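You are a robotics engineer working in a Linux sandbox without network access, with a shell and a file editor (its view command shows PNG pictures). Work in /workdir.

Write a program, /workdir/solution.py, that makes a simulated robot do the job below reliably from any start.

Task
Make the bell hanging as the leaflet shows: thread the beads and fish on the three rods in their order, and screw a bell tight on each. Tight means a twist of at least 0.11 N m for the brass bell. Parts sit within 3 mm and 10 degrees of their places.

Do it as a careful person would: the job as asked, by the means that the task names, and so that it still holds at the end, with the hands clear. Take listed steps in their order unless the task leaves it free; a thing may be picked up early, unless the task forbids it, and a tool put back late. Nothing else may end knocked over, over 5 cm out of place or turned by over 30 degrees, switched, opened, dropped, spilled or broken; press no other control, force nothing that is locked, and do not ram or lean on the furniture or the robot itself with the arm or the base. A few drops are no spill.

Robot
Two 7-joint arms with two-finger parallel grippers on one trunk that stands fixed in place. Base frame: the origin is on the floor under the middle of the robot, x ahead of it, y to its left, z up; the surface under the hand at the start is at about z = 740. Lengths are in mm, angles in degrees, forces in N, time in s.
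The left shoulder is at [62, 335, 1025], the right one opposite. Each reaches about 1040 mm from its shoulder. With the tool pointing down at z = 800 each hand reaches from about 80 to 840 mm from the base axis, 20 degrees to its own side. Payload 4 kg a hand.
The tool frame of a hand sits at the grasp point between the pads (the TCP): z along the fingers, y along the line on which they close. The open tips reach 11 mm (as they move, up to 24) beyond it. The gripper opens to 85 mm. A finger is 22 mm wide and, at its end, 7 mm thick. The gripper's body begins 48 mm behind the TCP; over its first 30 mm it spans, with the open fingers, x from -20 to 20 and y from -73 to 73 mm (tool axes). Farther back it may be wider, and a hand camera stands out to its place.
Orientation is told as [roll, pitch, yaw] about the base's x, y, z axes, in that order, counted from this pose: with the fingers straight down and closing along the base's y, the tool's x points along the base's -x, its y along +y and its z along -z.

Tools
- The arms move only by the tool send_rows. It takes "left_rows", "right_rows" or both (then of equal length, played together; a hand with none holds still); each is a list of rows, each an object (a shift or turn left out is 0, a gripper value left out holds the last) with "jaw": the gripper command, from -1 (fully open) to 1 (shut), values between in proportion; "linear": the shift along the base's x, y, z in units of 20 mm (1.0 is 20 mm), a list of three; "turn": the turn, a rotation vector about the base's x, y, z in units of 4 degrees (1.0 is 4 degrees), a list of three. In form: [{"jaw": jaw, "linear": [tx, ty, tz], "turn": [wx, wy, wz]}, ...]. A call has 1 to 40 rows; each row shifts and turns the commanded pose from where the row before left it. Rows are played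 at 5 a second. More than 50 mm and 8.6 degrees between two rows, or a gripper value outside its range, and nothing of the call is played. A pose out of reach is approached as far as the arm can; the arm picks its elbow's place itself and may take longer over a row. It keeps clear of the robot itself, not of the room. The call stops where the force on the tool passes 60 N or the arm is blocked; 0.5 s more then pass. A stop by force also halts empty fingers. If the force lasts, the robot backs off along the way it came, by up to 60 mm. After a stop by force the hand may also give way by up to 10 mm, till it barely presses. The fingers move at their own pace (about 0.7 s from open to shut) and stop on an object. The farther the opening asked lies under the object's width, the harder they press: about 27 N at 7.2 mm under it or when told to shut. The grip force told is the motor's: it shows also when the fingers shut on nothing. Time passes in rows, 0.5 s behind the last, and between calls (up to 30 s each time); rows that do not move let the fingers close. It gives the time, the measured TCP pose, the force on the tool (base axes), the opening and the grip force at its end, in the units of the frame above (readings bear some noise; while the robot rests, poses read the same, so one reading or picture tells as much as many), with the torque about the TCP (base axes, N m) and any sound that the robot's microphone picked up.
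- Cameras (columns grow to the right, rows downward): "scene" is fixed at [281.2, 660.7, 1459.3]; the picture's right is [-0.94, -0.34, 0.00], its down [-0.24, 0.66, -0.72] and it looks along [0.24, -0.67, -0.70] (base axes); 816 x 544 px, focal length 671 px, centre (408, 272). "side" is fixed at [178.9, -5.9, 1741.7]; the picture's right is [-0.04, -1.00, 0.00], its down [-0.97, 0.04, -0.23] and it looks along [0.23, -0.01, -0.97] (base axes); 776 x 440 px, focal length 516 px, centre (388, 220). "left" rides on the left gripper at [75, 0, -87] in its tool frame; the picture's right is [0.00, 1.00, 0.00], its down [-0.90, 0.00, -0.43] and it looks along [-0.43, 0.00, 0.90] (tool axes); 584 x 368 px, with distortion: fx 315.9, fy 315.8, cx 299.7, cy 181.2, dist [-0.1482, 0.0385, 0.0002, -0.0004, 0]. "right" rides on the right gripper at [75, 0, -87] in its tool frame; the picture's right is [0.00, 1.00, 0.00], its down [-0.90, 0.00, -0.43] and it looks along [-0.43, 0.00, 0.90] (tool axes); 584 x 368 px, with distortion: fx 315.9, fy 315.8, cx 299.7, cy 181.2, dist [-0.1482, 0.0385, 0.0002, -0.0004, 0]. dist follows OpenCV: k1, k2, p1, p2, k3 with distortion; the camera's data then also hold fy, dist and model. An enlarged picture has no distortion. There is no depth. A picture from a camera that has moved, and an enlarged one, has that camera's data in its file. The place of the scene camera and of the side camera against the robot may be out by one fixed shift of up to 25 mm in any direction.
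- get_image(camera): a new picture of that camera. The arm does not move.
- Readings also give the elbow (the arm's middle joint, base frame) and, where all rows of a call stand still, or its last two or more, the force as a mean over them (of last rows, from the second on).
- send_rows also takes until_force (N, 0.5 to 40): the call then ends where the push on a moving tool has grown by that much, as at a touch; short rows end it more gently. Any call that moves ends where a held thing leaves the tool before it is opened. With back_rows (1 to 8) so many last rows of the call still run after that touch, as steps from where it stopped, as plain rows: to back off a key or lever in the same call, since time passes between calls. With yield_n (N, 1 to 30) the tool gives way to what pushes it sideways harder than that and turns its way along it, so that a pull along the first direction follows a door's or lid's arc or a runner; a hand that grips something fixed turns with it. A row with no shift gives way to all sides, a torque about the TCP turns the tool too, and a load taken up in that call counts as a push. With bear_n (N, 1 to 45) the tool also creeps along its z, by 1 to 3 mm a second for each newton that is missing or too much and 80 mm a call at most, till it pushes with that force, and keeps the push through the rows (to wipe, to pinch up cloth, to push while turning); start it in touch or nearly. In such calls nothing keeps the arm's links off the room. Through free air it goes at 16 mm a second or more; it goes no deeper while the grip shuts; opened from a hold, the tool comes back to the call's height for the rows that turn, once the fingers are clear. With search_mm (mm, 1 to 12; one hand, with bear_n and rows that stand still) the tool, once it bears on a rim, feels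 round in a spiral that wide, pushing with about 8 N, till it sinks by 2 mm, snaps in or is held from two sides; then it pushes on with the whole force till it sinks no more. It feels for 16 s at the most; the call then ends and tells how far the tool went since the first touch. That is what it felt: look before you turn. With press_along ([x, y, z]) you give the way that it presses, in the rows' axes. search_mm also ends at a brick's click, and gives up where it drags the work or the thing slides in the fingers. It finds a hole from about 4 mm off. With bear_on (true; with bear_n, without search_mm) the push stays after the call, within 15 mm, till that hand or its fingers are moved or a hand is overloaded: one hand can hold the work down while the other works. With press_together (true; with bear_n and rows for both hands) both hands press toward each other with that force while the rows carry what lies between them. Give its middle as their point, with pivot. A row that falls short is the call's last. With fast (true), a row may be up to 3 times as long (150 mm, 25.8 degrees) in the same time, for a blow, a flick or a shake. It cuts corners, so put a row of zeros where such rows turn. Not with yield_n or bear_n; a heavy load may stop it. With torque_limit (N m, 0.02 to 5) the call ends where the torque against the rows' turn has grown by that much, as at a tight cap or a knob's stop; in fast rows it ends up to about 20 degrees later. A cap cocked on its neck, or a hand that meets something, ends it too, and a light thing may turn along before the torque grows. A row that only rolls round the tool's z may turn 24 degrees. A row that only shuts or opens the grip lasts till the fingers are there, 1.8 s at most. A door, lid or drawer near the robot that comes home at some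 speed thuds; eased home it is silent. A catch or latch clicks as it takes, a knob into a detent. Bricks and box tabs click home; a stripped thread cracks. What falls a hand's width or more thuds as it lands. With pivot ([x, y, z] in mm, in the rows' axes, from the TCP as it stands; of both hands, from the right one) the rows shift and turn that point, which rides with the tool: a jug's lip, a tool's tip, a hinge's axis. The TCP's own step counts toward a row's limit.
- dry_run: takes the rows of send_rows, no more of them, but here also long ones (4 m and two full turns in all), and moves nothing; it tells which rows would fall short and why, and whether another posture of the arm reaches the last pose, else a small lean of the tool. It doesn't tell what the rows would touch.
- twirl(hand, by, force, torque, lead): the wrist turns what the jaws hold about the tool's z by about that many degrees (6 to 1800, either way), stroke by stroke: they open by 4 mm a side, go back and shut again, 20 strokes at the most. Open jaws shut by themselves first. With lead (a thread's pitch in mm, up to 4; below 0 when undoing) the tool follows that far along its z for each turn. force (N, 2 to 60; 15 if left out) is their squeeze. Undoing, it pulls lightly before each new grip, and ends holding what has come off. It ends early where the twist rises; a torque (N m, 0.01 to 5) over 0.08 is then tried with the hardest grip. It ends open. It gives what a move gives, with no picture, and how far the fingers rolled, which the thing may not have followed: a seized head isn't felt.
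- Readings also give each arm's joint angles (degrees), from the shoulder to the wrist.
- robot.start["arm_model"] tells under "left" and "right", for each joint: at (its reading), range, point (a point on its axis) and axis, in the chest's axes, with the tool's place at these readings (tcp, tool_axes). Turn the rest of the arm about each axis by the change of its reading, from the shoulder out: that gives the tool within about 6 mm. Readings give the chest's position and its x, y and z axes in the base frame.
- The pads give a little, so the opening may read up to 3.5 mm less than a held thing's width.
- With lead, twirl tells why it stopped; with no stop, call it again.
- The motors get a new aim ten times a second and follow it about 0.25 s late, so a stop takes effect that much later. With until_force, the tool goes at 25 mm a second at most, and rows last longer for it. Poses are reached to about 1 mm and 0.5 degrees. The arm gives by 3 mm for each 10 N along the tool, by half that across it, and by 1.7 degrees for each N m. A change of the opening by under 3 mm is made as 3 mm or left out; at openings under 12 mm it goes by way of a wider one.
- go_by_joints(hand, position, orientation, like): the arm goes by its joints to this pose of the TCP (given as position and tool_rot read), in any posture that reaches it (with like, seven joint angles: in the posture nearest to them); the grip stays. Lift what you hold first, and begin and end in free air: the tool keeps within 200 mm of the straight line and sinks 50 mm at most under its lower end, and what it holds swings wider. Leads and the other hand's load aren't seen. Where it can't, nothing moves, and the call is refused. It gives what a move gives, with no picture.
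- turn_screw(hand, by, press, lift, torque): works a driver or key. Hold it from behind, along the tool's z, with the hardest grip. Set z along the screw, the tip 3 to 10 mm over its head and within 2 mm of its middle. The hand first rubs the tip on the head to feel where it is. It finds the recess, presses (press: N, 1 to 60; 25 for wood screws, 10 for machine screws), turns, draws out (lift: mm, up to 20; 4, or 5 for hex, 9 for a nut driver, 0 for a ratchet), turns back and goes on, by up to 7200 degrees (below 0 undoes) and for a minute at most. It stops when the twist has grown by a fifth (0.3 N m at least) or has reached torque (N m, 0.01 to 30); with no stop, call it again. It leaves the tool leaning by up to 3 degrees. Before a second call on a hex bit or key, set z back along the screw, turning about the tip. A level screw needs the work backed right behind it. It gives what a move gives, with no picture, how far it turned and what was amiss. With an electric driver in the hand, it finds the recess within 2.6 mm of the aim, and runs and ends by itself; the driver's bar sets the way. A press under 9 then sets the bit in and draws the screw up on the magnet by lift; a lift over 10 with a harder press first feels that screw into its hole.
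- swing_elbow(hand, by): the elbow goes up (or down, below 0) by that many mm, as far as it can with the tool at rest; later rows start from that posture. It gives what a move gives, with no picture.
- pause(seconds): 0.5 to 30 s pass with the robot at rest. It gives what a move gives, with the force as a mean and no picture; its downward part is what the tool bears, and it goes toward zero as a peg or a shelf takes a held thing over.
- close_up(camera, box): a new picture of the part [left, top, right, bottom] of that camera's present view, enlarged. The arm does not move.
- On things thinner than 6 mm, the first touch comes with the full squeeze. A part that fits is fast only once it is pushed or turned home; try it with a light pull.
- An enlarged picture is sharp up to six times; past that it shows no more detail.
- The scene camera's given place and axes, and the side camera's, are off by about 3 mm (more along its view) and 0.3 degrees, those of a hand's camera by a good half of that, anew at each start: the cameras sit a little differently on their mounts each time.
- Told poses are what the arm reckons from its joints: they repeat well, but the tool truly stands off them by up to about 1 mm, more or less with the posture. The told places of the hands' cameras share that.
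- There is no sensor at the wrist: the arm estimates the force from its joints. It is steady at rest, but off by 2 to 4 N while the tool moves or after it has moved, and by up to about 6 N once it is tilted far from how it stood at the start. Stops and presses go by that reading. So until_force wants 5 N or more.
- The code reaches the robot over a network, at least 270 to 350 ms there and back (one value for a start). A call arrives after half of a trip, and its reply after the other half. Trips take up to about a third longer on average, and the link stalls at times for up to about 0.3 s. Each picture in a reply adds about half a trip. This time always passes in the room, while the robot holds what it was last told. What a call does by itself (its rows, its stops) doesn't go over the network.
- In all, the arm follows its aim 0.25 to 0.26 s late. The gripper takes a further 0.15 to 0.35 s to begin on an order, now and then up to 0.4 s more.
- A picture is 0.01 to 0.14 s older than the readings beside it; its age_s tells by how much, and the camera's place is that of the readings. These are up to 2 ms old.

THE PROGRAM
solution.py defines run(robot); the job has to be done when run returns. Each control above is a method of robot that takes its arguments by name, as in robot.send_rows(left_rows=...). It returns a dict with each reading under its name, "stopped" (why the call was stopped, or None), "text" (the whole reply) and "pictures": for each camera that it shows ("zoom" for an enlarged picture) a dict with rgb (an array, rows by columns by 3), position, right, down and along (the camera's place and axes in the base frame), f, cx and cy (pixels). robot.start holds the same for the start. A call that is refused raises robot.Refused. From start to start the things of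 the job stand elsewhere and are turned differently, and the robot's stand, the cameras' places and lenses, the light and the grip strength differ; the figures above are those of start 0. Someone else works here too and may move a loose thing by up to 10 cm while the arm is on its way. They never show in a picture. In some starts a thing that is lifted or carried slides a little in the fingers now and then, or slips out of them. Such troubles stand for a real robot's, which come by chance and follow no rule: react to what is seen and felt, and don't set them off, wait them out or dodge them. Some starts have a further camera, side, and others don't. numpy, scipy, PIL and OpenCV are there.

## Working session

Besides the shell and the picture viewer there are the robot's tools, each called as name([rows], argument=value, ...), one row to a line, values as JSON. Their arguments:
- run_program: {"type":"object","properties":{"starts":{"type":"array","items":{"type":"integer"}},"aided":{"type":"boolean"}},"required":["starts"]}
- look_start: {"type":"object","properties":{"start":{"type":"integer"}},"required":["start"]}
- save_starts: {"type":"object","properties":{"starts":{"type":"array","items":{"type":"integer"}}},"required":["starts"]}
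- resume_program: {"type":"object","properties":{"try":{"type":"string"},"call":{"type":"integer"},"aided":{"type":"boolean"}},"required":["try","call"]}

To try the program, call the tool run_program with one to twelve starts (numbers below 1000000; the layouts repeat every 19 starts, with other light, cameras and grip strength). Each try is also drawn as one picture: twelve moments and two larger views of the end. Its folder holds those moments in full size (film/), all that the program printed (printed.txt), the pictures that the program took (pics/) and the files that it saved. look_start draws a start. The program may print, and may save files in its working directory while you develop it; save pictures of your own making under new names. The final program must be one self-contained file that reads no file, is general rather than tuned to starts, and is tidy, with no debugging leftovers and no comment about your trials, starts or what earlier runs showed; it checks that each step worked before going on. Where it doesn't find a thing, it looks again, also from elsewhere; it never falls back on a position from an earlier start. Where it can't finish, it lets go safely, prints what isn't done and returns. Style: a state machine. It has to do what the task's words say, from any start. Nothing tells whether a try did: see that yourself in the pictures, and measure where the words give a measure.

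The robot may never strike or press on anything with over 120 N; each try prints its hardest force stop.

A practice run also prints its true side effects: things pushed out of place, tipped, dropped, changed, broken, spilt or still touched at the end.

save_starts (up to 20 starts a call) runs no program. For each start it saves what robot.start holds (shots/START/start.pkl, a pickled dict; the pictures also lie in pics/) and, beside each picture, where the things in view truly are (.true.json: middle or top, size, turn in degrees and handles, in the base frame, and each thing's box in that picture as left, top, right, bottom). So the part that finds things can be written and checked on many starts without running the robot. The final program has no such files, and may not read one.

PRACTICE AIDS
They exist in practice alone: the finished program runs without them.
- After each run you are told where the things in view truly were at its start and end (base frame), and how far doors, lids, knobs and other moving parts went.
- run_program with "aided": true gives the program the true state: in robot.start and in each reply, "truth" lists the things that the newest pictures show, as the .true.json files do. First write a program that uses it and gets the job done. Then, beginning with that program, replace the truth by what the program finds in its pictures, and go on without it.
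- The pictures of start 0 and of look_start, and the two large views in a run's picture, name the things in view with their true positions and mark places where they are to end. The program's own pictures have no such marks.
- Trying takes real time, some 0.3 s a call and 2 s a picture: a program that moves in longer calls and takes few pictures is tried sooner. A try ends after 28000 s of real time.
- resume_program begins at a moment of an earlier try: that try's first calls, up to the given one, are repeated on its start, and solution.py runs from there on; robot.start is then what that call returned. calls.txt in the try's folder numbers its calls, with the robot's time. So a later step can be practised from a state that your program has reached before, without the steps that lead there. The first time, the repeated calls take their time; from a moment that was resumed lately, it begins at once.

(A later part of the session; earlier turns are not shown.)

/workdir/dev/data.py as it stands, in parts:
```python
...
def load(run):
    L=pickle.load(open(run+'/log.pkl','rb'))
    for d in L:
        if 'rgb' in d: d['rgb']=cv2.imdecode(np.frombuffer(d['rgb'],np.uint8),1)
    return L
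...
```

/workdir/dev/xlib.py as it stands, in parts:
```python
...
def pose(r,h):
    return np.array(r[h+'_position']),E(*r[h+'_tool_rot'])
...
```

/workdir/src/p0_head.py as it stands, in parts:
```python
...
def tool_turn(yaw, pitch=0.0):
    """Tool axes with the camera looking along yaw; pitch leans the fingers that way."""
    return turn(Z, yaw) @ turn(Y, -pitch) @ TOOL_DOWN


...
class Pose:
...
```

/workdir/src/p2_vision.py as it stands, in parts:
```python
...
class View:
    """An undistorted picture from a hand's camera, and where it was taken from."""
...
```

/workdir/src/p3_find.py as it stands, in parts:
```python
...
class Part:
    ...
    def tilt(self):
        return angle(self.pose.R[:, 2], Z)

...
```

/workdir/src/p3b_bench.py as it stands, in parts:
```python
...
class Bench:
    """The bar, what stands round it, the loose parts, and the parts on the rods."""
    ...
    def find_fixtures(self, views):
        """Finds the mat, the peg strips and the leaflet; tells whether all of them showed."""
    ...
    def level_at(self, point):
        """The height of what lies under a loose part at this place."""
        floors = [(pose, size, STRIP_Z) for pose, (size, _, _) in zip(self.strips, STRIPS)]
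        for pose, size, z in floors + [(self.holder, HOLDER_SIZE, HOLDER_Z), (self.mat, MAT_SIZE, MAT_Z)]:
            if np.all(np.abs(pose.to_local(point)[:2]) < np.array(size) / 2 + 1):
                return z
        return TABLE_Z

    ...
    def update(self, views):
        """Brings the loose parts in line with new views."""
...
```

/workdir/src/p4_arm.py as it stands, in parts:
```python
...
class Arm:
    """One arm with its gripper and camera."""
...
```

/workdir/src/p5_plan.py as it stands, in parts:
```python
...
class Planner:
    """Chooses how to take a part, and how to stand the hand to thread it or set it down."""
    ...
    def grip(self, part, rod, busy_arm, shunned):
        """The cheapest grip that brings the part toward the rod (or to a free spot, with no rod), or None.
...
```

```bash
cd /workdir; cat src/p6_job.py
```

```text
# ---------------------------------------------------------------- the job

STEPS = [("red bead", "left"), ("yellow bead", "middle"), ("red bead", "right"),
         ("green fish", "left"), ("orange fish", "middle"), ("green fish", "right"),
         ("yellow bead", "left"), ("white bead", "middle"), ("yellow bead", "right"),
         ("blue fish", "middle"), ("red bead", "middle"),
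         ("bell", "left"), ("bell", "right"), ("bell", "middle")]
OVERVIEWS = [(380, 40, 5), (450, 150, 15), (330, -60, -5), (450, 0, 25)]       # x, y, pitch
SURVEYS = [[(-150, -100), (60, -100), (60, -300), (-150, -300), (-150, 100), (60, 100), (60, 300), (-150, 300)],
           [(-260, 0), (-50, 0), (150, 0), (150, 220), (100, 440), (-100, 440), (-50, 220), (-260, 220),
            (-260, -220), (-50, -220), (-100, -440), (100, -440), (150, -220)]]  # from the bar's middle
LOOKS = [(0, -8), (0, 5), (30, -8), (180, -8), (0, 20), (30, 5), (-30, 15), (0, 35)]    # yaw, pitch
NUDGES = [(0, 0), (-1.2, 0), (1.2, 0), (0, 1.2), (0, -1.2), (-2.2, 0), (2.2, 0)]       # tool x, y
TIGHT = 0.25                # N m
MOST_VISITS = 12            # of one state within one step


class State(Enum):
    READY = auto()
    FIND_BAR = auto()
    CALIBRATE = auto()
    SURVEY = auto()
    CHOOSE = auto()
    SEARCH = auto()
    LOOK = auto()
    GRASP = auto()
    SET_DOWN = auto()
    AIM = auto()
    THREAD = auto()
    CHECK = auto()
    TIGHTEN = auto()
    NEXT = auto()
    RECOVER = auto()
    FINISH = auto()
    DONE = auto()


class Job:
    """The state machine: each state is the method of its name, and returns the state that follows."""

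    def __init__(self, robot):
        self.robot = robot
        self.arms = [Arm(robot, side) for side in ("left", "right")]
        self.todo, self.visits = list(STEPS), Counter()
        self.bench, self.planner = None, None
        self.grip, self.hold, self.shunned = None, None, []
        self.tip, self.release, self.lost_at = None, None, None

    @property
    def kind(self):
        return self.todo[0][0]

    @property
    def rod(self):
        return self.todo[0][1]

    def run(self):
        state = State.READY
        while state is not State.DONE:
            self.visits[state] += 1
            if self.visits[state] > MOST_VISITS:
                state = State.FINISH
            try:
                state = getattr(self, state.name.lower())()
            except Dropped:
                state = self.after_drop()
            except (Blocked, self.robot.Refused):
                state = State.DONE if state is State.FINISH else State.RECOVER
        for kind, rod in self.todo:
            print(f"Not done: the {kind} on the {rod} rod.")

    # ------------------------------------------------------------ helpers

    def terrain(self, without=None):
        return Terrain(self.bench, without) if self.bench else None

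    def use(self, arm):
        """Makes this the working arm, with the other one out of its way."""
        if arm is not self.arm:
            self.arm.park(self.terrain())
            self.arm = arm
        return arm

    def visit(self, arm, poses):
        """Takes the arm to the first of the poses that it reaches; tells whether there was one."""
        terrain = self.terrain()
        for pose in poses:
            pose = terrain.raised_clear(pose, arm.points())
            if np.isfinite(arm.joints.strain(pose)):
                try:
                    self.use(arm).fly(pose, terrain)
                    return True
                except OutOfReach:
                    continue
        return False

    def views_over(self, places, turned=0.0):
        """Pictures from above of the places on the table, as far as an arm gets there."""
        views = []
        for place in places:
            point = np.r_[place[:2], MAT_Z]
            for arm in sorted(self.arms, key=lambda arm: -arm.sign * point[1] - 60 * (arm is self.arm)):
                if self.visit(arm, (arm.pose_to_see(point, 350, tool_turn((yaw + more) * arm.sign, pitch), (0, -11))
                                    for more in (turned, 0) for yaw, pitch in LOOKS)):
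                    views.append(arm.picture(point, 150))
                    break
        return views

    def let_go(self):
        """Opens the hand and lifts it clear."""
        arm, opening = self.arm, self.hold.opening
        self.hold, arm.load = None, np.zeros((0, 3))
        arm.set_gap(opening)
        arm.line(arm.joints.within_reach(arm.aim.shifted(15 * Z)), 8)

    def measure_hold(self, view):
        """Finds in the view how the part sits in the hand; tells whether it showed."""
        def fitted(held, doubt):
            return Part(self.grip.part.kind, view.tool @ held).fitted([view], doubt, axes=view.tool.R)

        if self.arm.gap < self.hold.width - 6:
            raise Dropped
        held = self.hold.held
        part = fitted(held, (1.5, 0.8, 1.5, 1, 8, 1))
        if part.share < 0.55:
            slid = (Pose(held.p + [x, 0, z], turn(Y, tilt) @ held.R)
                    for x, z, tilt in product((-5, 0, 5), (0, 4, 8), (-20, 0, 20)))
            part = max(part, *(fitted(pose, (3, 0.8, 3, 2, 12, 2)) for pose in slid), key=lambda part: part.merit)
        self.hold = replace(self.hold, held=view.tool.inverse() @ part.pose)
        self.arm.load = self.hold.held.to_base(part.shape.points)
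        view.hide(part.points(), 1.5)
        return part.share > 0.3

    def after_drop(self):
        self.hold, self.arm.load = None, np.zeros((0, 3))
        self.lost_at = self.arm.pose.p
        self.arm.aim = self.arm.pose
        over_rod = np.linalg.norm((self.lost_at - self.bench.rod_tip(self.rod))[:2]) < 30
        return State.CHECK if over_rod else State.SEARCH

    # ------------------------------------------------------------ states: getting to know the table

    def ready(self):
        for arm in self.arms:
            arm.go_home()
            arm.park(None)
        return State.FIND_BAR

    def find_bar(self):
        x, y, pitch = OVERVIEWS[(self.visits[State.FIND_BAR] - 1) % len(OVERVIEWS)]
        arm = self.use(self.arms[0])
        arm.fly(Pose(np.array([x, y, 1110.0]), tool_turn(0, pitch)), self.terrain())
        bar = find_bar(arm.picture())
        if bar is None:
            return State.FIND_BAR
        self.bench = Bench(bar)
        self.planner = Planner(self.bench, self.arms)
        return State.CALIBRATE

    def calibrate(self):
        for arm in self.arms:
            point, views = self.bench.bar.p + 20 * Z, []
            for yaw, distance in ((10, 360), (100, 290), (190, 360), (280, 290), (10, 250)):
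                if self.visit(arm, (arm.pose_to_see(point, distance, tool_turn(yaw * arm.sign, pitch), (0, -8))
                                    for pitch in (0, -15, 15, -30, 30))):
                    views.append(arm.picture(point, 105))
            if len(views) < 2:
                return State.FIND_BAR
            bar, arm.mount_error, share = calibrate(self.bench.bar, views)
            if share < 0.3:
                return State.FIND_BAR
            self.bench.bar = levelled(bar, BAR_Z)
        return State.SURVEY

    def survey(self):
        middle = self.bench.bar.p
        views = self.views_over([middle[:2] + offset for offset in SURVEYS[0]], 60 * (self.visits[State.SURVEY] - 1))
        if self.visit(self.arm, [Pose(np.array([middle[0] - back, middle[1], 1050.0]), tool_turn(0, 28))
                                 for back in (30, 80, 130)]):
            views.append(self.arm.picture())
        if not self.bench.find_fixtures(views):
            return State.SURVEY
        self.bench.update(views[:-1])
        return State.CHOOSE

    def search(self):
        """Looks for a part that has gone: round where it was lost, then over the whole table."""
        self.arm.set_gap(85)
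        if self.lost_at is not None:
            places, self.lost_at = [self.lost_at], None
        else:
            places = [self.bench.bar.p[:2] + offset for offset in SURVEYS[self.visits[State.SEARCH] % 2]]
        for place in places:
            self.bench.update(self.views_over([place], 70 * (self.visits[State.SEARCH] // 2 % 4)))
            if self.count(self.kind) >= sum(kind == self.kind for kind, _ in self.todo):
                break
        return State.CHOOSE

    def count(self, kind):
        return sum(part.kind == kind for part in self.bench.loose)

    # ------------------------------------------------------------ states: taking a part

    def choose(self):
        """Picks the part to take next: one for the rod, or else a neighbour that is in its way."""
        parts = sorted((part for part in self.bench.loose if part.kind == self.kind),
                       key=lambda part: (part.failures, np.linalg.norm(part.pose.p - self.bench.rod_tip(self.rod))))
        if not parts:
            return State.SEARCH
        grips = []
        for part in parts:
            grips += filter(None, [self.planner.grip(part, self.rod, self.arm, self.shunned)])
            if grips and grips[-1].cost < 4:
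                break
        neighbours = [other for other in self.bench.loose for part in parts
                      if other is not part and np.linalg.norm(other.pose.p - part.pose.p) < 80]
        if not grips:
            grips += filter(None, (self.planner.grip(part, None, self.arm, self.shunned) for part in neighbours))
        if not grips:
            self.shunned, self.lost_at = [], parts[0].pose.p
            return State.SEARCH
        self.grip = min(grips, key=lambda grip: grip.cost + 6 * grip.part.failures)
        return State.LOOK

    def look(self):
        """Measures the part and its surroundings from two places, and plans the grip anew."""
        arm, part, tool = self.use(self.grip.arm), self.grip.part, self.grip.tool
        point, yaw, views = part.pose.p, tool.lean_and_yaw()[1], []
        arm.set_gap(85)
        turns = [tool_turn(yaw), tool.R, *(tool_turn(other * arm.sign, pitch) for other, pitch in LOOKS)]
        if self.visit(arm, (arm.pose_to_see(point, 260, R, (14, -16)) for R in turns)):
            views += [arm.picture(point, 115), arm.picture(point, 42)]
        if self.visit(arm, (tool.backed(back) for back in (76, 55))):
            views.append(arm.picture(point, 42))
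        self.bench.update(views)
        part = next((other for other in self.bench.loose if other.kind == part.kind and other.overlaps(part)), None)
        if part is None:
            self.lost_at = point
            return State.SEARCH
        self.grip = self.planner.grip(part, self.grip.rod, arm, self.shunned)
        return State.GRASP if self.grip else State.CHOOSE

    def grasp(self):
        arm, part, hold = self.use(self.grip.arm), self.grip.part, self.grip.hold
        self.shunned.append((arm, self.grip.tool))
        arm.set_gap(hold.opening)
        arm.fly(self.grip.tool.backed(35), self.terrain())
        seen = part.fitted([arm.picture(part.pose.p, 42)], (2, 2, 0.5, 2, 2, 3))
        if seen.share < 0.3 or np.linalg.norm(seen.pose.p - part.pose.p) > 3:
            self.shunned.pop()
            return State.LOOK
        tool = self.grip.tool.shifted(0.7 * (seen.pose.p - part.pose.p) * [1, 1, 0])
        arm.line(tool.backed(30))
        arm.line(tool, 4, until_force=10)
        if np.linalg.norm(arm.pose.p - tool.p) < 3.5:
            arm.set_gap(0)
        if not -4.5 < arm.gap - hold.width < 3:
            part.failures += 1
            arm.set_gap(hold.opening)
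            arm.line(tool.backed(35), 10)
            return State.LOOK
        self.shunned.pop()
        self.bench.loose.remove(part)
        self.hold, arm.load = hold, hold.held.to_base(hold.shape.points)
        arm.line(arm.aim.shifted(12 * Z), 6)
        return State.AIM if self.grip.rod else State.SET_DOWN

    def set_down(self):
        """Stands the part on a free spot of the mat, to take it in another way or with the other arm."""
        arm, kind, terrain = self.arm, self.grip.part.kind, self.terrain()
        self.measure_hold(arm.picture(arm.pose.to_base(self.hold.held.p), 42))
        pose = self.planner.setting_down(arm, kind, self.hold, self.grip.rod, terrain)
        if pose is None:
            self.hold = self.grip.hold
            pose = self.grip.tool.shifted(Z) @ self.hold.held
        tool = self.hold.tool_for(pose)
        arm.fly(tool.shifted(15 * Z), terrain)
        arm.line(tool, 2, until_force=7)
        self.bench.loose.append(Part(kind, pose, failures=self.grip.part.failures))
        self.let_go()
        return State.CHOOSE

    # ------------------------------------------------------------ states: putting it on its rod

    def aim(self):
        """Holds the part beside the rod's tip and measures both in one picture."""
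        arm, terrain = self.arm, self.terrain()
        pose = self.planner.threading(arm, self.hold, self.rod, terrain)[0] if self.hold.threadable() else None
        tip = self.bench.rod_tip(self.rod)
        if pose is None or not self.visit(arm, [self.hold.hover(pose, tip)]):
            return State.SET_DOWN
        view = arm.picture((arm.pose.to_base(self.hold.held.p) + tip) / 2, 48)
        if not self.measure_hold(view):
            return State.SET_DOWN
        self.tip = self.bench.sight_rod(self.rod, view)
        if self.tip is None:
            return State.AIM
        self.release = self.planner.threading(arm, self.hold, self.rod, self.terrain())[0]
        return State.THREAD if self.release and self.hold.threadable() else State.SET_DOWN

    def thread(self):
        arm, hold = self.arm, self.hold
        touching = hold.tool_for(Pose(self.tip + hold.shape.half_height * Z, self.release.R))
        nudge = NUDGES[(self.visits[State.THREAD] - 1) % len(NUDGES)]
        touching = touching.shifted(touching.R[:, :2] @ nudge * [1, 1, 0])
        way = self.bench.rod_tip(self.rod)[2] + hold.shape.half_height - self.release.p[2]
        arm.line(arm.joints.within_reach(touching.at_height(arm.aim.p[2])), 15)
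        arm.settle(touching.shifted(4 * Z))
        end = arm.aim.at_height(touching.p[2] - way - 1.0 * (hold.shape is BELL))
        stopped = arm.line(end.at_height(max(end.p[2], touching.p[2] - 8)), 1.5, until_force=8)
        if stopped and touching.p[2] - arm.pose.p[2] < (2.5 if hold.shape is BELL else 4.5):
            arm.line(arm.aim.at_height(touching.p[2] + 8), 4)
            return State.AIM
        if not stopped and hold.shape is not BELL:
            arm.line(end, 4, until_force=10)
        self.let_go()
        return State.CHECK

    def check(self):
        """Looks whether the part sits at its place on the rod."""
        arm, shape = self.arm, KINDS[self.kind][0]
        seat = self.bench.next_seat(self.rod, shape).shifted(BELL_SEAT * Z * (shape is BELL))
        self.bench.stacks[self.rod].append(Part(self.kind, seat))
        yaw = arm.pose.lean_and_yaw()[1]
        turns = [arm.aim.R, tool_turn(yaw), *(tool_turn(other * arm.sign, pitch) for other, pitch in LOOKS)]
        arm.line(arm.joints.within_reach(arm.aim.at_height(max(arm.aim.p[2], self.bench.rod_tip(self.rod)[2] + 30))))
        self.visit(arm, (arm.pose_to_see(seat.p, 190, R, (0, -3)) for R in turns))
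        view = arm.picture(seat.p, 45)
        part = self.bench.stacks[self.rod].pop().fitted([view], (1, 1, 2, 2, 2, 15))
        if part.share < 0.3:
            self.lost_at = seat.p
            return State.SEARCH
        self.bench.stacks[self.rod].append(Part(self.kind, seat))
        return State.TIGHTEN if shape is BELL else State.NEXT

    def tighten(self):
        bell = self.bench.stacks[self.rod][-1]
        arm, tool = self.planner.twirling(bell, self.arm)
        self.use(arm).set_gap(BELL.width + 12)
        arm.fly(tool.backed(25), self.terrain())
        arm.settle(tool.backed(12))
        if arm.line(arm.aim.backed(-12), 3, until_force=8):
            return State.TIGHTEN
        for _ in range(6):
            stopped = arm.twirl(720, TIGHT)
            if stopped:
                break
        arm.set_gap(BELL.width + 12)
        arm.line(arm.joints.within_reach(arm.aim.shifted(30 * Z)), 8)
        return State.NEXT if stopped and "torque asked for" in stopped else State.TIGHTEN

    def next(self):
        self.todo.pop(0)
        self.visits.clear()
        self.shunned = []
        return State.CHOOSE if self.todo else State.FINISH

    # ------------------------------------------------------------ states: mishaps and the end

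    def recover(self):
        """Backs off after a move that failed, and takes the step up again."""
        arm = self.arm
        arm.aim = arm.pose
        arm.line(arm.joints.within_reach(arm.aim.shifted(40 * Z)), 10)
        if self.bench is None or self.bench.leaflet is None:
            return State.READY
        if self.hold:
            return State.AIM if self.grip.rod else State.SET_DOWN
        return State.CHOOSE

    def finish(self):
        if self.hold:
            self.visits.clear()
            self.grip.rod = None
            self.set_down()
        self.arm.park(self.terrain())
        return State.DONE


def run(robot):
    Job(robot).run()
```

```bash
cd /workdir; cat /tmp/mkexp.py | head -50; echo ------; cat /tmp/t7.py; echo -----; cat dev/lab.py dev/truth.py dev/ed.py dev/step.sh dev/show.py dev/yaws.py dev/bias.py; ls runs
```

```text
import glob,pickle,sys,numpy as np
s="\n\n\n".join(open(f).read() for f in sorted(glob.glob('/workdir/src/p*.py')))
st=pickle.load(open('/workdir/shots/16/start.pkl','rb'))
L=pickle.load(open('/workdir/runs/013_start54/log.pkl','rb')); d=L[185]
s+=f"\nMODEL={st['arm_model']!r}\nERR=({d['err'][0].tolist()},{d['err'][1].tolist()})\nTOOLP={d['tool_p'].round(1).tolist()}\nTIP={d['tip'].tolist()}\nFIT=({d['fits'][0][1].tolist()},{d['fits'][0][2].tolist()})\n"
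s+='''
class Fake:
    def __init__(s,r): s.r=r
    def __getattr__(s,n): return getattr(s.r,n)
def run(robot):
    np.set_printoptions(precision=1,suppress=True,linewidth=200)
    st=dict(robot.send_rows(right_rows=[{}])); st['pictures']={c:robot.get_image(camera=c)['pictures'][c] for c in('left','right')}; st['arm_model']=MODEL
    f=Fake(robot); f.start=st
    a=Arm(f,'right'); b=Arm(f,'left')
    held=a.pose.inverse()@Pose(np.array(FIT[0]),np.array(FIT[1])); tip=np.array(TIP)
    yaw=heading(np.array(FIT[1])[:,0]); print('q',a.q,a.pose.lean_and_yaw())
    T=Pose(tip+20*Z,turn(Z,yaw))@held.inverse()
    def truth(r): return [(t['name'][:6],t['centre'],t['tilt']) for t in r.get('truth',[]) if np.linalg.norm(np.array(t['centre'])-tip)<30 or 'hanging' in t['name']]
    print('reading',a.pose.p,'held',held.p); p0=a.pose; a.picture(tip,40); print('from picture',a.pose.p,turn_of(a.pose.R@p0.R.T)*10,'orig',TOOLP)
    for off in [(0,0),(.7,0),(-.7,0),(0,.7),(0,-.7),(1.4,0),(-1.4,0),(0,1.4),(0,-1.4),(0,0),(2,0),(-2,0),(0,2),(0,-2),(0,0)]:
        t=T.shifted(np.r_[off,0])
        a.line(t.shifted(10*Z)); a.settle(t.shifted(4*Z)); F=a.reading('ft_force')
        stop=a.line(a.aim.at_height(T.p[2]-2),1.5,until_force=8)
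        print(off,bool(stop),'at',a.pose.p-T.p,a.reading('ft_force')-F,truth(a.reply)[1:2])
        a.line(a.aim.at_height(T.p[2]+10),4)
'''
open('/workdir/solution.py','w').write(s)
------
exec(open('/workdir/dev/lab.py').read())
class FakeRobot:
    def __init__(s,k): s.start=pickle.load(open(f'/workdir/shots/{k}/start.pkl','rb'))
r=[r for r in RUNS if int(r.split('start')[-1])%19==12][0]
L=load(r); b=bench_of(r,L); b.update([mkc(r,d) for d in L if d['tag']=='survey'])
rb=FakeRobot(12); arms=[Arm(rb,s) for s in('left','right')]
for a in arms: a.pose=Pose(np.array([360,480.*a.sign,1080]),tool_turn(90*a.sign))
P=Planner(b,arms)
p=[p for p in b.loose if p.shape is FISH and p.tilt()>60][0]
for i in range(4):
    t0=time.time(); g=P.grip(p,'left',arms[0],[])
    print(p.pose.p,round(p.tilt()),f'{g.arm.side} cost {g.cost:.1f} lean {angle(g.tool.R[:,2],-Z):.0f} slant {g.hold.slant():.0f} held {g.hold.held.p.round()} w {g.hold.width:.0f} cam_up {g.tool.R[2,0]:.2f}',time.time()-t0)
    if g.hold.threadable(): break
    b.loose.remove(p); sd=P.setting_down(g.arm,p.kind,g.hold,'left',Terrain(b)); 
    print('  ->',sd.p,angle(sd.R[:,2],Z),'lean',angle(g.hold.tool_for(sd).R[:,2],-Z),time.time()-t0)
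    p=Part(p.kind,sd); b.loose.append(p)
-----
import sys,glob,time; sys.path.insert(0,'/workdir/dev')
from data import *
for f in sorted(glob.glob('/workdir/src/p*.py')): exec(compile(open(f).read(),f,'exec'))
np.set_printoptions(precision=2,suppress=True,linewidth=200)
RUNS=sorted(glob.glob('/workdir/runs/01[01]_*'))
NOERR=Pose(np.zeros(3))
def mk(d,err=NOERR): return View(d,Pose(d['tool_p'],d['tool_R']),d['gap'],err)
def bar_of(L):
    T=L[0]['truth']; b=[t for t in T if t['name'] in('hanging bar','bar holder')]
    if b: B=np.array(b[0]['centre'])
    else: B=np.array([t for t in T if t['name']=='bell peg strip'][0]['centre'])+[35,290,0]
    B[2]=777; return B
def draw(view,items,k=1):
    im=cv2.resize((view.rgb*255).astype('u1'),None,fx=k,fy=k,interpolation=cv2.INTER_CUBIC)
    for it in items:
        sh,po=it[:2]
        l=outline(sh,po,view,max(1,4/view.scale(po.p)/k))
        for u,o,s in zip(l.uv,l.outer,view.shows(l.uv)):
            if np.abs(u).max()<3000: cv2.circle(im,tuple(np.round((u+.5)*k-.5).astype(int).tolist()),0 if k==1 else 1,((0,255,255) if o else (255,0,255)) if s else (90,90,255),-1)
        if len(it)>2: cv2.putText(im,it[2],tuple((np.clip(view.project(po.p),-999,1999)*k+[8,-12]).astype(int).tolist()),0,.45,(255,255,255),1)
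    return im
def true_pose(t):
    c=np.array(t['centre']); n=t['name'].split()[-1]
    if n=='fish':
        R=turn(Z,t['yaw']); return FISH,Pose(c-5.75*R[:,0],R)
    return {'bead':BEAD,'bell':BELL}[n],Pose(c)
import pickle
CAL=pickle.load(open('/workdir/dev/cal.pkl','rb'))
def mkc(r,d): return mk(d,Pose(*CAL[r,d['side']]))
def pairs(r,L):
    for i,d in enumerate(L):
        if d['tag']=='v1' and i+1<len(L) and L[i+1]['tag']=='v2': yield d['thing'],L[i-1],d,L[i+1]
def kind_of(t):
    n=t['name'].split(); return 'bell' if n[-1]=='bell' else n[0]+' '+n[-1]
def bench_of(r,L):
    b=Bench(Pose(bar_of(L))); ok=b.find_fixtures([mkc(r,d) for d in L if d['tag'] in('survey','leaf')]); assert ok; return b
def centre_of(p): return p.pose.to_base([5.75,0,0]) if p.shape is FISH else p.pose.p
def all_truth(r):
    from truth import layout
    return [t for t in layout(int(r.split('start')[-1])) if t['name'].split()[-1] in('bead','fish','bell')]
import json,glob,numpy as np
def layout(s):
    T={}
    for f in sorted(glob.glob(f'/workdir/shots/{s%19}/pics/*.true.json')):
        d=json.load(open(f))
        d=d if isinstance(d,list) else d.get('things',d)
        for t in d: T[(t['name'],tuple(t['centre']))]=t
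    return sorted(T.values(),key=lambda t:t['name'])
if __name__=='__main__':
    for s in range(19):
        L=layout(s); print('--',s, 'side' if glob.glob(f'/workdir/shots/{s}/pics/*side.png') else '')
        o=[]
        for t in L:
            n=t['name'].split(); n=n[0][:3]+n[-1][:2]
            c=t['centre']; o.append(f"{n}({c[0]:.0f},{c[1]:.0f},{c[2]:.0f}"+(f",y{t['yaw']:.0f}" if 'fish' in t['name'] or t['tilt']>3 else '')+(f",T{t['tilt']}" if t['tilt']>1 else '')+')')
        print(' '.join(o))
def sub(f,*pairs):
    f='/workdir/'+f; s=open(f).read()
    for a,b in zip(pairs[::2],pairs[1::2]):
        assert s.count(a)==1,(f,s.count(a),a)
        s=s.replace(a,b)
    open(f,'w').write(s)
def cut(f,start,end,new):
    f='/workdir/'+f; s=open(f).read(); i=s.index(start); j=s.index(end,i) if end else len(s)
    open(f,'w').write(s[:i]+new+s[j:])
#!/bin/bash
# step.sh run step : log lines of one step (0-based)
awk -v n=$2 '/^NEXT/{c++} c==n' runs/$1/log.txt | grep -v -E "settle|^(LOOK|GRASP|AIM|THREAD|NEXT|CHECK) " | cut -c1-${3:-190}
# show.py run out idx...   draws recorded views with fits
exec(open('/workdir/dev/lab.py').read())
def mkv(d): return View(d,Pose(d['tool_p'],d['tool_R']),d['gap'],Pose(*d['err']))
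if __name__=='__main__':
    L=load(sys.argv[1]); ims=[]
    for i in sys.argv[3:]:
        raw=i.endswith('r'); d=L[int(i.rstrip('r'))]; v=mkv(d)
        items=[] if raw else [(KINDS[k][0],Pose(p,R)) for k,p,R in d['fits']]
        if d.get('tip') is not None and not raw: items.append((rod_shape(0,8),Pose(d['tip']-8*Z)))
        im=draw(v,items); cv2.putText(im,f"{i} {d['tag']} {d['side']}",(5,15),0,.5,(255,255,0),1); ims.append(im)
    sheet(ims,sys.argv[2],cols=min(3,len(ims)) if len(ims)!=4 else 2)
import pickle,sys,numpy as np
for r in sys.argv[1:]:
    L=pickle.load(open(r+'/log.pkl','rb')); H={}
    for d in L:
        for t in d['truth'] or []:
            if 'fish' in t['name'] and 'strip' not in t['name'] and t['centre'][2]>800 and d['bar'] is not None:
                o=np.array(t['centre'])-d['bar'][0]
                if abs(o[0])>8 or not (abs(t['centre'][2]-808)<1.5 or abs(t['centre'][2]-854)<1.5): continue
                k=(t['name'][:5],int(round(o[1]/90))); h=H.setdefault(k,[])
                if not h or abs(h[-1][2]-t['yaw'])>1: h.append((d['step'],d['tag'],t['yaw']))
    print(r,{k:' '.join(f'{s}{t[0]}:{y:.0f}' for s,t,y in h) for k,h in H.items()})
exec(open('/workdir/dev/lab.py').read())
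for r in sys.argv[1:]:
    L=pickle.load(open(r+'/log.pkl','rb')); rows={}
    for d in L:
        if d['tag']!='aim' or not d['fits'] or d.get('tip') is None or not d['truth']: continue
        k,p,R=d['fits'][0]; sh=KINDS[k][0]; c=p+(5.75*R[:,0] if sh is FISH else 0)
        T=[np.array(t['centre']) for t in d['truth'] if t['name'].split()[-1]==k.split()[-1]]
        e=min((c-t for t in T),key=np.linalg.norm)
        if np.linalg.norm(e)>6: continue
        B=[t for t in d['truth'] if t['name']=='hanging bar']
        tip=d['tip']
        beads=[np.array(t['centre']) for t in d['truth'] if 'bead' in t['name'] and np.linalg.norm((t['centre']-tip)[:2])<5 and t['centre'][2]<tip[2]]
        if B:
            b=np.array(B[0]['centre']); dy=round((tip[1]-b[1])/90)*90; x=np.mean([q[0] for q in beads]) if beads else b[0]
            y=np.mean([q[1] for q in beads]+[b[1]+dy])
        elif beads: x,y=np.mean(beads,0)[:2]
        else: continue
        er=tip-[x,y,894 if tip[2]>870 else 848]
        ax=unit(d['tool_R'][:,0]*[1,1,0]); F=np.array([ax,np.cross(-Z,ax),Z])
        rows.setdefault((d['side'],sh.name),[]).append(np.r_[F@e,F@er,F@(e-er)])
    print(r)
    for k,v in sorted(rows.items()): v=np.array(v); print('  ',k,len(v),'held',v.mean(0)[:3].round(1),'rod',v.mean(0)[3:6].round(1),'rel',v.mean(0)[6:].round(1),'sd',v.std(0)[6:].round(1))
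002_start0
003_start0
004_start16
004_start3
005_start0
006_start0
007_start0
008_start0
009_start0
010_start22
010_start27
011_start124
011_start144
011_start164
011_start20
011_start206
011_start226
011_start246
011_start40
011_start61
011_start81
012_start0
013_start39
013_start41
013_start43
013_start48
013_start50
013_start54
014_start54
015_start54
```

```bash
cd /workdir; cat /tmp/t6.py; grep -n "" runs/013_start48/log.txt | sed -n '1,30p' | cut -c1-260; tail -30 runs/013_start48/log.txt | cut -c1-260
```

```text
exec(open('/workdir/dev/lab.py').read())
from multiprocessing import Pool
cv2.setNumThreads(1)
class FakeRobot:
    def __init__(s,k): s.start=pickle.load(open(f'/workdir/shots/{k}/start.pkl','rb'))
def one(r):
    k=int(r.split('start')[-1])%19
    L=load(r); b=bench_of(r,L); b.update([mkc(r,d) for d in L if d['tag']=='survey'])
    rb=FakeRobot(k); arms=[Arm(rb,s) for s in('left','right')]
    for a in arms: a.pose=Pose(np.array([360,480.*a.sign,1080]),tool_turn(90*a.sign))
    P=Planner(b,arms); o=f'layout {k}:'; tt=0
    for p in b.loose:
        rod='middle' if p.kind in('orange fish','blue fish','white bead') else 'left'
        b.stacks[rod]=[Part('red bead',b.bar@Pose(np.array([0,RODS[rod][0],8.5])))]
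        t0=time.time(); g=P.grip(p,rod,arms[0],[]); tt=max(tt,time.time()-t0)
        if g is None: o+=f'\n   NONE {p.kind} {p.pose.p} {p.tilt():.0f}'
        elif g.cost>5:
            o+=f'\n   {p.kind} {p.pose.p.round()} t{p.tilt():.0f}: {g.arm.side} cost {g.cost:.1f} lean {angle(g.tool.R[:,2],-Z):.0f} slant {g.hold.slant():.0f} held {g.hold.held.p.round()} w {g.hold.width:.0f} op {g.hold.opening-g.hold.width:.0f}'
            if g.cost>8:
                T=Terrain(b,p); t0=time.time(); sd=P.setting_down(g.arm,g.hold,T); o+=f' -> {None if sd is None else (sd.p.round(),round(sd.R[2,2]))} {time.time()-t0:.1f}s'
                if sd is not None and sd.R[2,2]<.5:
                    old=p.pose; p.pose=sd.at_height(748+rest_height(p.shape,sd.R)); g=P.grip(p,rod,g.arm,[]); p.pose=old
                    o+=f'\n        then {g.arm.side} cost {g.cost:.1f} lean {angle(g.tool.R[:,2],-Z):.0f} slant {g.hold.slant():.0f} held {g.hold.held.p.round()} w {g.hold.width:.0f}' if g else ' then NONE'
        b.stacks[rod]=[]
    return o+f'\n   max {tt:.1f}s'
with Pool(2) as P:
    for o in P.imap(one,RUNS): print(o)
1:READY #0 t=0 
2:FIND_BAR #6 t=16 
3:CALIBRATE #9 t=22 
4:    cal 5 [550.1 160.8 777. ] 0.1 [0.5 0.4 1.7] [-0.  -0.1 -0.1] 0.86
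5:    cal 5 [548.8 160.1 777. ] 0.2 [ 1.3  0.9 -1.7] [-0.1 -0.1 -0.1] 0.87
6:SURVEY #44 t=99 
7:    loose 14 
8:CHOOSE #79 t=187 ('red bead', 'left')
9:    red bead [434.  213.  758.5] tilt 3 yaw 3 sh 0.66  -> left left cost 0.6 lean 3 yaw 18 slant 0 w 21+11 cpu 0.6
10:LOOK #79 t=187 
11:    red bead [434.  212.4 757.7] tilt 0 yaw -2 sh 0.78 | true d=[-0.   0.4  1.7] yaw 93.0 tilt 0 -> left left cost 0.2 lean 0 yaw 28 slant 0 w 21+11 cpu 3.3
12:GRASP #87 t=210 
13:    fit v23 red bead [433.9 212.4 757.5] tilt 0 yaw -2 sh 0.83 moved [-0.1 -0.  -0.2] | true d=[-0.1  0.4  1.5] yaw 93.0 tilt 0
14:AIM #95 t=224 
15:    hold v24 gap 20.4 held [-1.1 -0.1 20.3] d [-1.1 -0.1  0.7] dturn [0.  0.5 0. ] slant 1 sh 0.83 | true d=[-0.3  0.7  0.8] yaw 109.0 tilt 1
16:    rod left [550.1 250.8 848.4] d [1.6 0.8 0.4]
17:THREAD #99 t=230 
18:    settle calls 1 err(tool) [-0.1 -0.4 -0.2] aim [0. 0. 0.] turn [ 0.   0.1 -0.2]
19:    descent ok depth 7.5 lat(tool) [ 0.2 -0.3] F [-1.1  0.9 -0.7]
20:    descent ok depth 70.7 lat(tool) [ 0.2 -0.1] F [ 0.1  0.9 -0.3]
21:CHECK #105 t=242 
22:    fit v25 red bead [550.6 250.4 786.3] tilt 0 yaw -89 sh 0.56 moved [ 0.5 -0.5  0.8] | true d=[0.6 0.4 1.3] yaw 109.0 tilt 0
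23:NEXT #109 t=246 
24:CHOOSE #109 t=246 ('yellow bead', 'middle')
25:    yellow bead [380.5 183.2 754.3] tilt 3 yaw -1 sh 0.84  -> left middle cost 2.6 lean 3 yaw 134 slant 0 w 21+11 cpu 3.6
26:LOOK #109 t=246 
27:    yellow bead [381.5 182.2 757.6] tilt 0 yaw 2 sh 0.80 | true d=[0.5 0.2 1.6] yaw 78.0 tilt 0 -> left middle cost 1.5 lean 0 yaw 137 slant 0 w 21+11 cpu 6.5
28:GRASP #117 t=262 
29:    fit v29 yellow bead [381.9 182.  757.5] tilt 0 yaw 2 sh 0.90 moved [ 0.4 -0.2 -0.1] | true d=[0.9 0.  1.5] yaw 78.0 tilt 0
30:AIM #125 t=280 
SEARCH #373 t=748 ('yellow bead', 'right')
    loose 6 
    !! search -> CHOOSE
CHOOSE #377 t=759 ('yellow bead', 'right')
    !! choose -> SEARCH
SEARCH #377 t=759 ('yellow bead', 'right')
    loose 6 
    !! search -> CHOOSE
CHOOSE #381 t=779 ('yellow bead', 'right')
    !! choose -> SEARCH
SEARCH #381 t=779 ('yellow bead', 'right')
    loose 6 
    !! search -> CHOOSE
CHOOSE #385 t=795 ('yellow bead', 'right')
    !! choose -> SEARCH
SEARCH #385 t=795 ('yellow bead', 'right')
    loose 6 
    !! search -> CHOOSE
CHOOSE #389 t=813 ('yellow bead', 'right')
    !! choose -> SEARCH
SEARCH #389 t=813 ('yellow bead', 'right')
    loose 6 
    !! search -> CHOOSE
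CHOOSE #393 t=824 ('yellow bead', 'right')
    !! choose -> SEARCH
SEARCH #393 t=824 ('yellow bead', 'right')
    loose 6 
    !! search -> CHOOSE
FINISH #397 t=842 
END 846.7
```

```bash
cd /workdir; dev/step.sh 013_start48 8 200 | head -20; python - <<'E'
import pickle
L=pickle.load(open('runs/013_start48/log.pkl','rb'))
print(len(L),[(i,d['tag']) for i,d in enumerate(L)][-12:])
for t in L[-1]['truth']: print(t['name'],t['centre'],t['yaw'],t['tilt'])
E
cat dev/data.py; python dev/show.py runs/013_start48 view/a.png -1r -2r -3r -4r
```

```text
CHOOSE #349 t=662 ('yellow bead', 'right')
    !! choose -> SEARCH
SEARCH #349 t=662 ('yellow bead', 'right')
    loose 6 
    !! search -> CHOOSE
CHOOSE #353 t=682 ('yellow bead', 'right')
    !! choose -> SEARCH
SEARCH #353 t=682 ('yellow bead', 'right')
    loose 6 
    !! search -> CHOOSE
CHOOSE #357 t=700 ('yellow bead', 'right')
    !! choose -> SEARCH
SEARCH #357 t=700 ('yellow bead', 'right')
    loose 6 
    !! search -> CHOOSE
CHOOSE #361 t=711 ('yellow bead', 'right')
    !! choose -> SEARCH
SEARCH #361 t=711 ('yellow bead', 'right')
    loose 6 
    !! search -> CHOOSE
85 [(73, 'search'), (74, 'search'), (75, 'search'), (76, 'search'), (77, 'search'), (78, 'search'), (79, 'search'), (80, 'search'), (81, 'search'), (82, 'search'), (83, 'search'), (84, 'search')]
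red barrel bead [550.0, 69.0, 785.0] 106.0 0
green fish [550.0, 63.0, 808.0] -90.0 0
yellow barrel bead [550.0, 159.0, 785.0] 65.0 0
yellow barrel bead [550.0, 249.0, 831.0] -138.0 0
orange fish [550.0, 153.0, 808.0] -91.0 0
white barrel bead [549.0, 159.0, 831.0] 93.0 0
blue fish [367.0, 354.0, 765.0] 42.0 12
red barrel bead [549.0, 249.0, 785.0] 109.0 0
red barrel bead [403.0, -192.0, 748.0] 112.0 0
green fish [549.0, 243.0, 808.0] -90.0 0
yellow barrel bead [350.0, 256.0, 756.0] 0.0 0
brass bell [428.0, 27.0, 768.0] 153.0 0
brass bell [515.0, -130.0, 778.0] -90.0 0
brass bell [562.0, -79.0, 764.0] 20.0 72
fish peg strip [515.0, 360.0, 763.0] -90.0 0
hanging bar [550.0, 159.0, 825.0] -90.0 0
import pickle,cv2,numpy as np
def load(run):
    L=pickle.load(open(run+'/log.pkl','rb'))
    for d in L:
        if 'rgb' in d: d['rgb']=cv2.imdecode(np.frombuffer(d['rgb'],np.uint8),1)
    return L
def sheet(ims,out,cols=3,scale=1.0):
    ims=[cv2.resize(np.ascontiguousarray(i),None,fx=scale,fy=scale,interpolation=cv2.INTER_AREA if scale<1 else cv2.INTER_CUBIC) for i in ims]
    h=max(i.shape[0] for i in ims);w=max(i.shape[1] for i in ims)
    M=np.zeros(((len(ims)+cols-1)//cols*h,cols*w,3),np.uint8)
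    for k,i in enumerate(ims): M[k//cols*h:k//cols*h+i.shape[0],k%cols*w:k%cols*w+i.shape[1]]=i
    cv2.imwrite(out,M[...,::-1])
```

View /workdir/view/a.png

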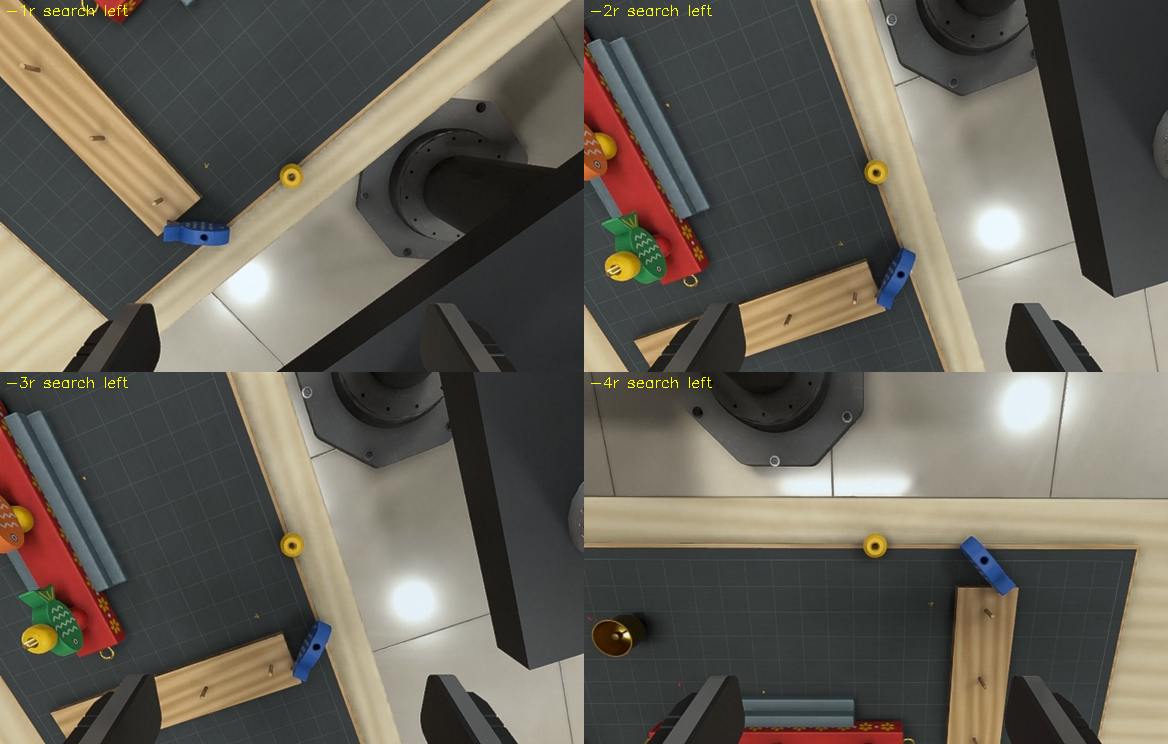

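```bash
cd /workdir; cat >> dev/lab.py <<'E'
def mkv(d): return View(d,Pose(d['tool_p'],d['tool_R']),d['gap'],Pose(*d['err']))
class FakeRobot:
    def __init__(s,k): s.start=pickle.load(open(f'/workdir/shots/{k%19}/start.pkl','rb'))
def fake_arms(k):
    rb=FakeRobot(k); arms=[Arm(rb,s) for s in('left','right')]
    for a in arms: a.pose=Pose(np.array([360,480.*a.sign,1080]),tool_turn(90*a.sign))
    return arms
E
cat > /tmp/t8.py <<'E'
exec(open('/workdir/dev/lab.py').read())
L=load('runs/013_start48'); S=[d for d in L if d['tag']=='survey']
b=Bench(Pose(*S[0]['bar'])); V=[mkv(d) for d in S]; b.find_fixtures(V); b.update(V[:-1]); print(b.mat.p)
for p in b.loose: print(p.kind,p.pose.p,p.tilt(),p.share,p.views)
b.update([mkv(L[-1])])
p=min(b.loose,key=lambda p:np.linalg.norm(p.pose.p-[350,256,756])); print(p.pose.p,p.tilt(),b.level_at(p.pose.p))
arms=fake_arms(48); P=Planner(b,arms); g=P.grip(p,'right',arms[0],[]); print(g and (g.arm.side,g.cost))
E
python /tmp/t8.py
```

```text
[514.94 160.64 748.  ]
bell [427.66  27.24 768.52] 0.5502707095079574 0.534752426203309 3
green fish [473.79 284.39 763.48] 0.7299474073094446 0.7587799782204421 3
bell [ 514.88 -130.11  777.91] 0.362664207979698 0.5746181114670685 4
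blue fish [362.22 350.79 764.71] 12.61314275363808 0.7918022167072233 2
bell [561.76 -79.01 765.19] 72.17687030143264 0.5731722381757591 3
orange fish [318.23 113.84 747.33] 90.21826007005117 0.7355820932519568 2
green fish [369.57 438.23 763.59] 0.764756489898163 0.853350327093581 2
yellow bead [350.72 256.38 757.79] 2.517047992220263 0.6918412543313256 3
red bead [434.19 212.36 757.86] 3.3790293038883905 0.638240769333059 3
white bead [475.49 -14.95 757.54] 4.152774155935754 0.5813306389539898 4
red bead [484.67  27.34 757.33] 3.3828334042088577 0.5591042182205848 5
yellow bead [529.09 -44.22 757.24] 0.9586768118246646 0.5556769070324048 4
yellow bead [381.14 182.5  757.25] 1.0854743383070633 0.6905404627342525 2
red bead [ 403.54 -192.69  746.94] 5.162133198697246 0.5690284071348296 2
[349.6  257.38 748.51] 1.1198950751692283 740.0
None
```

```bash
cd /workdir; python dev/yaws.py runs/012_start0 runs/013_*; python dev/bias.py runs/013_start39 runs/013_start50; ls runs/013_start50 runs/013_start50/film | head -40; dev/step.sh 013_start50 11 220
```

```text
runs/012_start0 {('green', 1): '3c:-90', ('orang', 0): '4c:-89', ('green', -1): '5c:-89', ('blue ', 0): '9c:-89'}
runs/013_start39 {('green', 1): '3c:-90', ('orang', 0): '4c:-88', ('green', -1): '5c:-90', ('blue ', 0): '9c:-90'}
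runs/013_start41 {('green', 1): '3c:-90', ('orang', 0): '4c:-94', ('green', -1): '5c:-90', ('blue ', 0): '9c:-90'}
runs/013_start43 {('green', 1): '3c:-90', ('orang', 0): '4c:-82', ('green', -1): '5c:-90', ('blue ', 0): '9c:-90'}
runs/013_start48 {('green', 1): '3c:-90', ('orang', 0): '4c:-91', ('green', -1): '5c:-90'}
runs/013_start50 {('green', 1): '3c:-90 12l:-79', ('orang', 0): '4c:-90', ('green', -1): '5c:-90', ('blue ', 0): '9c:-90'}
runs/013_start54 {('green', 1): '3c:-91', ('orang', 0): '4c:-90', ('green', -1): '5c:-90', ('blue ', 0): '9c:-91'}
runs/013_start39
   ('left', 'bead') 6 held [-0.5  0.   0.3] rod [-0.7 -0.4  0.3] rel [0.2 0.5 0. ] sd [0.4 0.4 0.3]
   ('left', 'bell') 2 held [-0.8 -0.4  0.8] rod [-0.7 -0.2  0.2] rel [-0.2 -0.2  0.6] sd [0.4 0.3 0. ]
   ('left', 'fish') 2 held [-0.6 -0.4  0.5] rod [-0.5  0.1  0. ] rel [-0.1 -0.5  0.5] sd [0.6 0.2 0.2]
   ('right', 'bead') 1 held [-0.6 -1.1 -0.4] rod [ 0.4 -1.5  0.2] rel [-1.   0.4 -0.6] sd [0. 0. 0.]
   ('right', 'bell') 2 held [-0.3 -1.  -0. ] rod [-0.1 -0.8  0.7] rel [-0.2 -0.2 -0.7] sd [0.  0.1 0.2]
   ('right', 'fish') 1 held [ 0.1 -0.6  0.4] rod [ 0.7 -0.7  0.3] rel [-0.6  0.1  0. ] sd [0. 0. 0.]
runs/013_start50
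   ('left', 'bead') 7 held [0.6 0.5 0.7] rod [0.4 0.9 0.2] rel [ 0.2 -0.4  0.5] sd [0.2 0.4 0.4]
   ('left', 'fish') 3 held [0.3 0.7 0.6] rod [ 0.7  1.1 -0. ] rel [-0.4 -0.4  0.6] sd [0.4 0.3 0.4]
   ('right', 'bell') 3 held [ 0.4 -0.6  0.9] rod [-0.3 -0.3  0.4] rel [ 0.7 -0.3  0.6] sd [0.2 0.1 0.3]
   ('right', 'fish') 1 held [ 0.1 -1.2  0.4] rod [ 0.3 -1.9  0.2] rel [-0.2  0.6  0.2] sd [0. 0. 0.]
runs/013_start50:
calls.txt
film
film.png
log.pkl
log.txt
pics
printed.txt
solution.py

runs/013_start50/film:
00_0s.png
01_44s.png
02_84s.png
03_137s.png
04_202s.png
05_293s.png
06_456s.png
07_631s.png
08_824s.png
09_1018s.png
10_1216s.png
11_1371s.png
CHOOSE #460 t=792 ('bell', 'left')
    bell [ 370.5 -178.3  765.2] tilt 6 yaw 2 sh 0.82  -> left left cost 1.7 lean 6 yaw 92 slant 0 w 33+11 cpu 0.6
    bell [ 368.1 -178.6  769.1] tilt 1 yaw 2 sh 0.84 | true d=[-0.9 -0.6  1.1] yaw 75.0 tilt 0 -> right left cost 1.1 lean 1 yaw -88 slant 0 w 33+11 cpu 1.8
    fit v99 bell [ 367.5 -176.9  769. ] tilt 0 yaw 2 sh 0.81 moved [-0.6  1.7 -0.1] | true d=[-1.5  1.1  1. ] yaw 75.0 tilt 0
    hold v100 gap 32.0 held [ 2.2  0.5 24.3] d [2.2 0.5 0.6] dturn [ 0.1  1.8 -0. ] slant 2 sh 0.74 | true d=[-1.8  1.3  1.6] yaw 85.0 tilt 1
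    rod left [448.8 103.7 848.6] d [-1.4  1.4  0.6]
    descent ok depth 4.5 lat(tool) [-0.1  0.2] F [-0.6  2.   3.2]
    fit v101 bell [448.1 103.2 864.3] tilt 0 yaw -86 sh 0.80 moved [-0.7 -0.7  1.3] | true d=[-1.9  0.2  1.3] yaw 86.0 tilt 0
TIGHTEN #492 t=846 
    stop twirl #500 None [449.2 101.8 883.4] [-1.   0.5  0.1] {'fingers rolled': 720.0, 'strokes': 5} 
    stop twirl #501 None [449.3 101.1 881.4] [-1.2  0.8  0.8] {'fingers rolled': 720.0, 'strokes': 5} 
    stop twirl #502 the twist at the wrist rose to the torque asked for [449.7 101.6 881.4] [-1.4  0.5  0.7] {'fingers rolled': 2.0, 'strokes': 2} 
```

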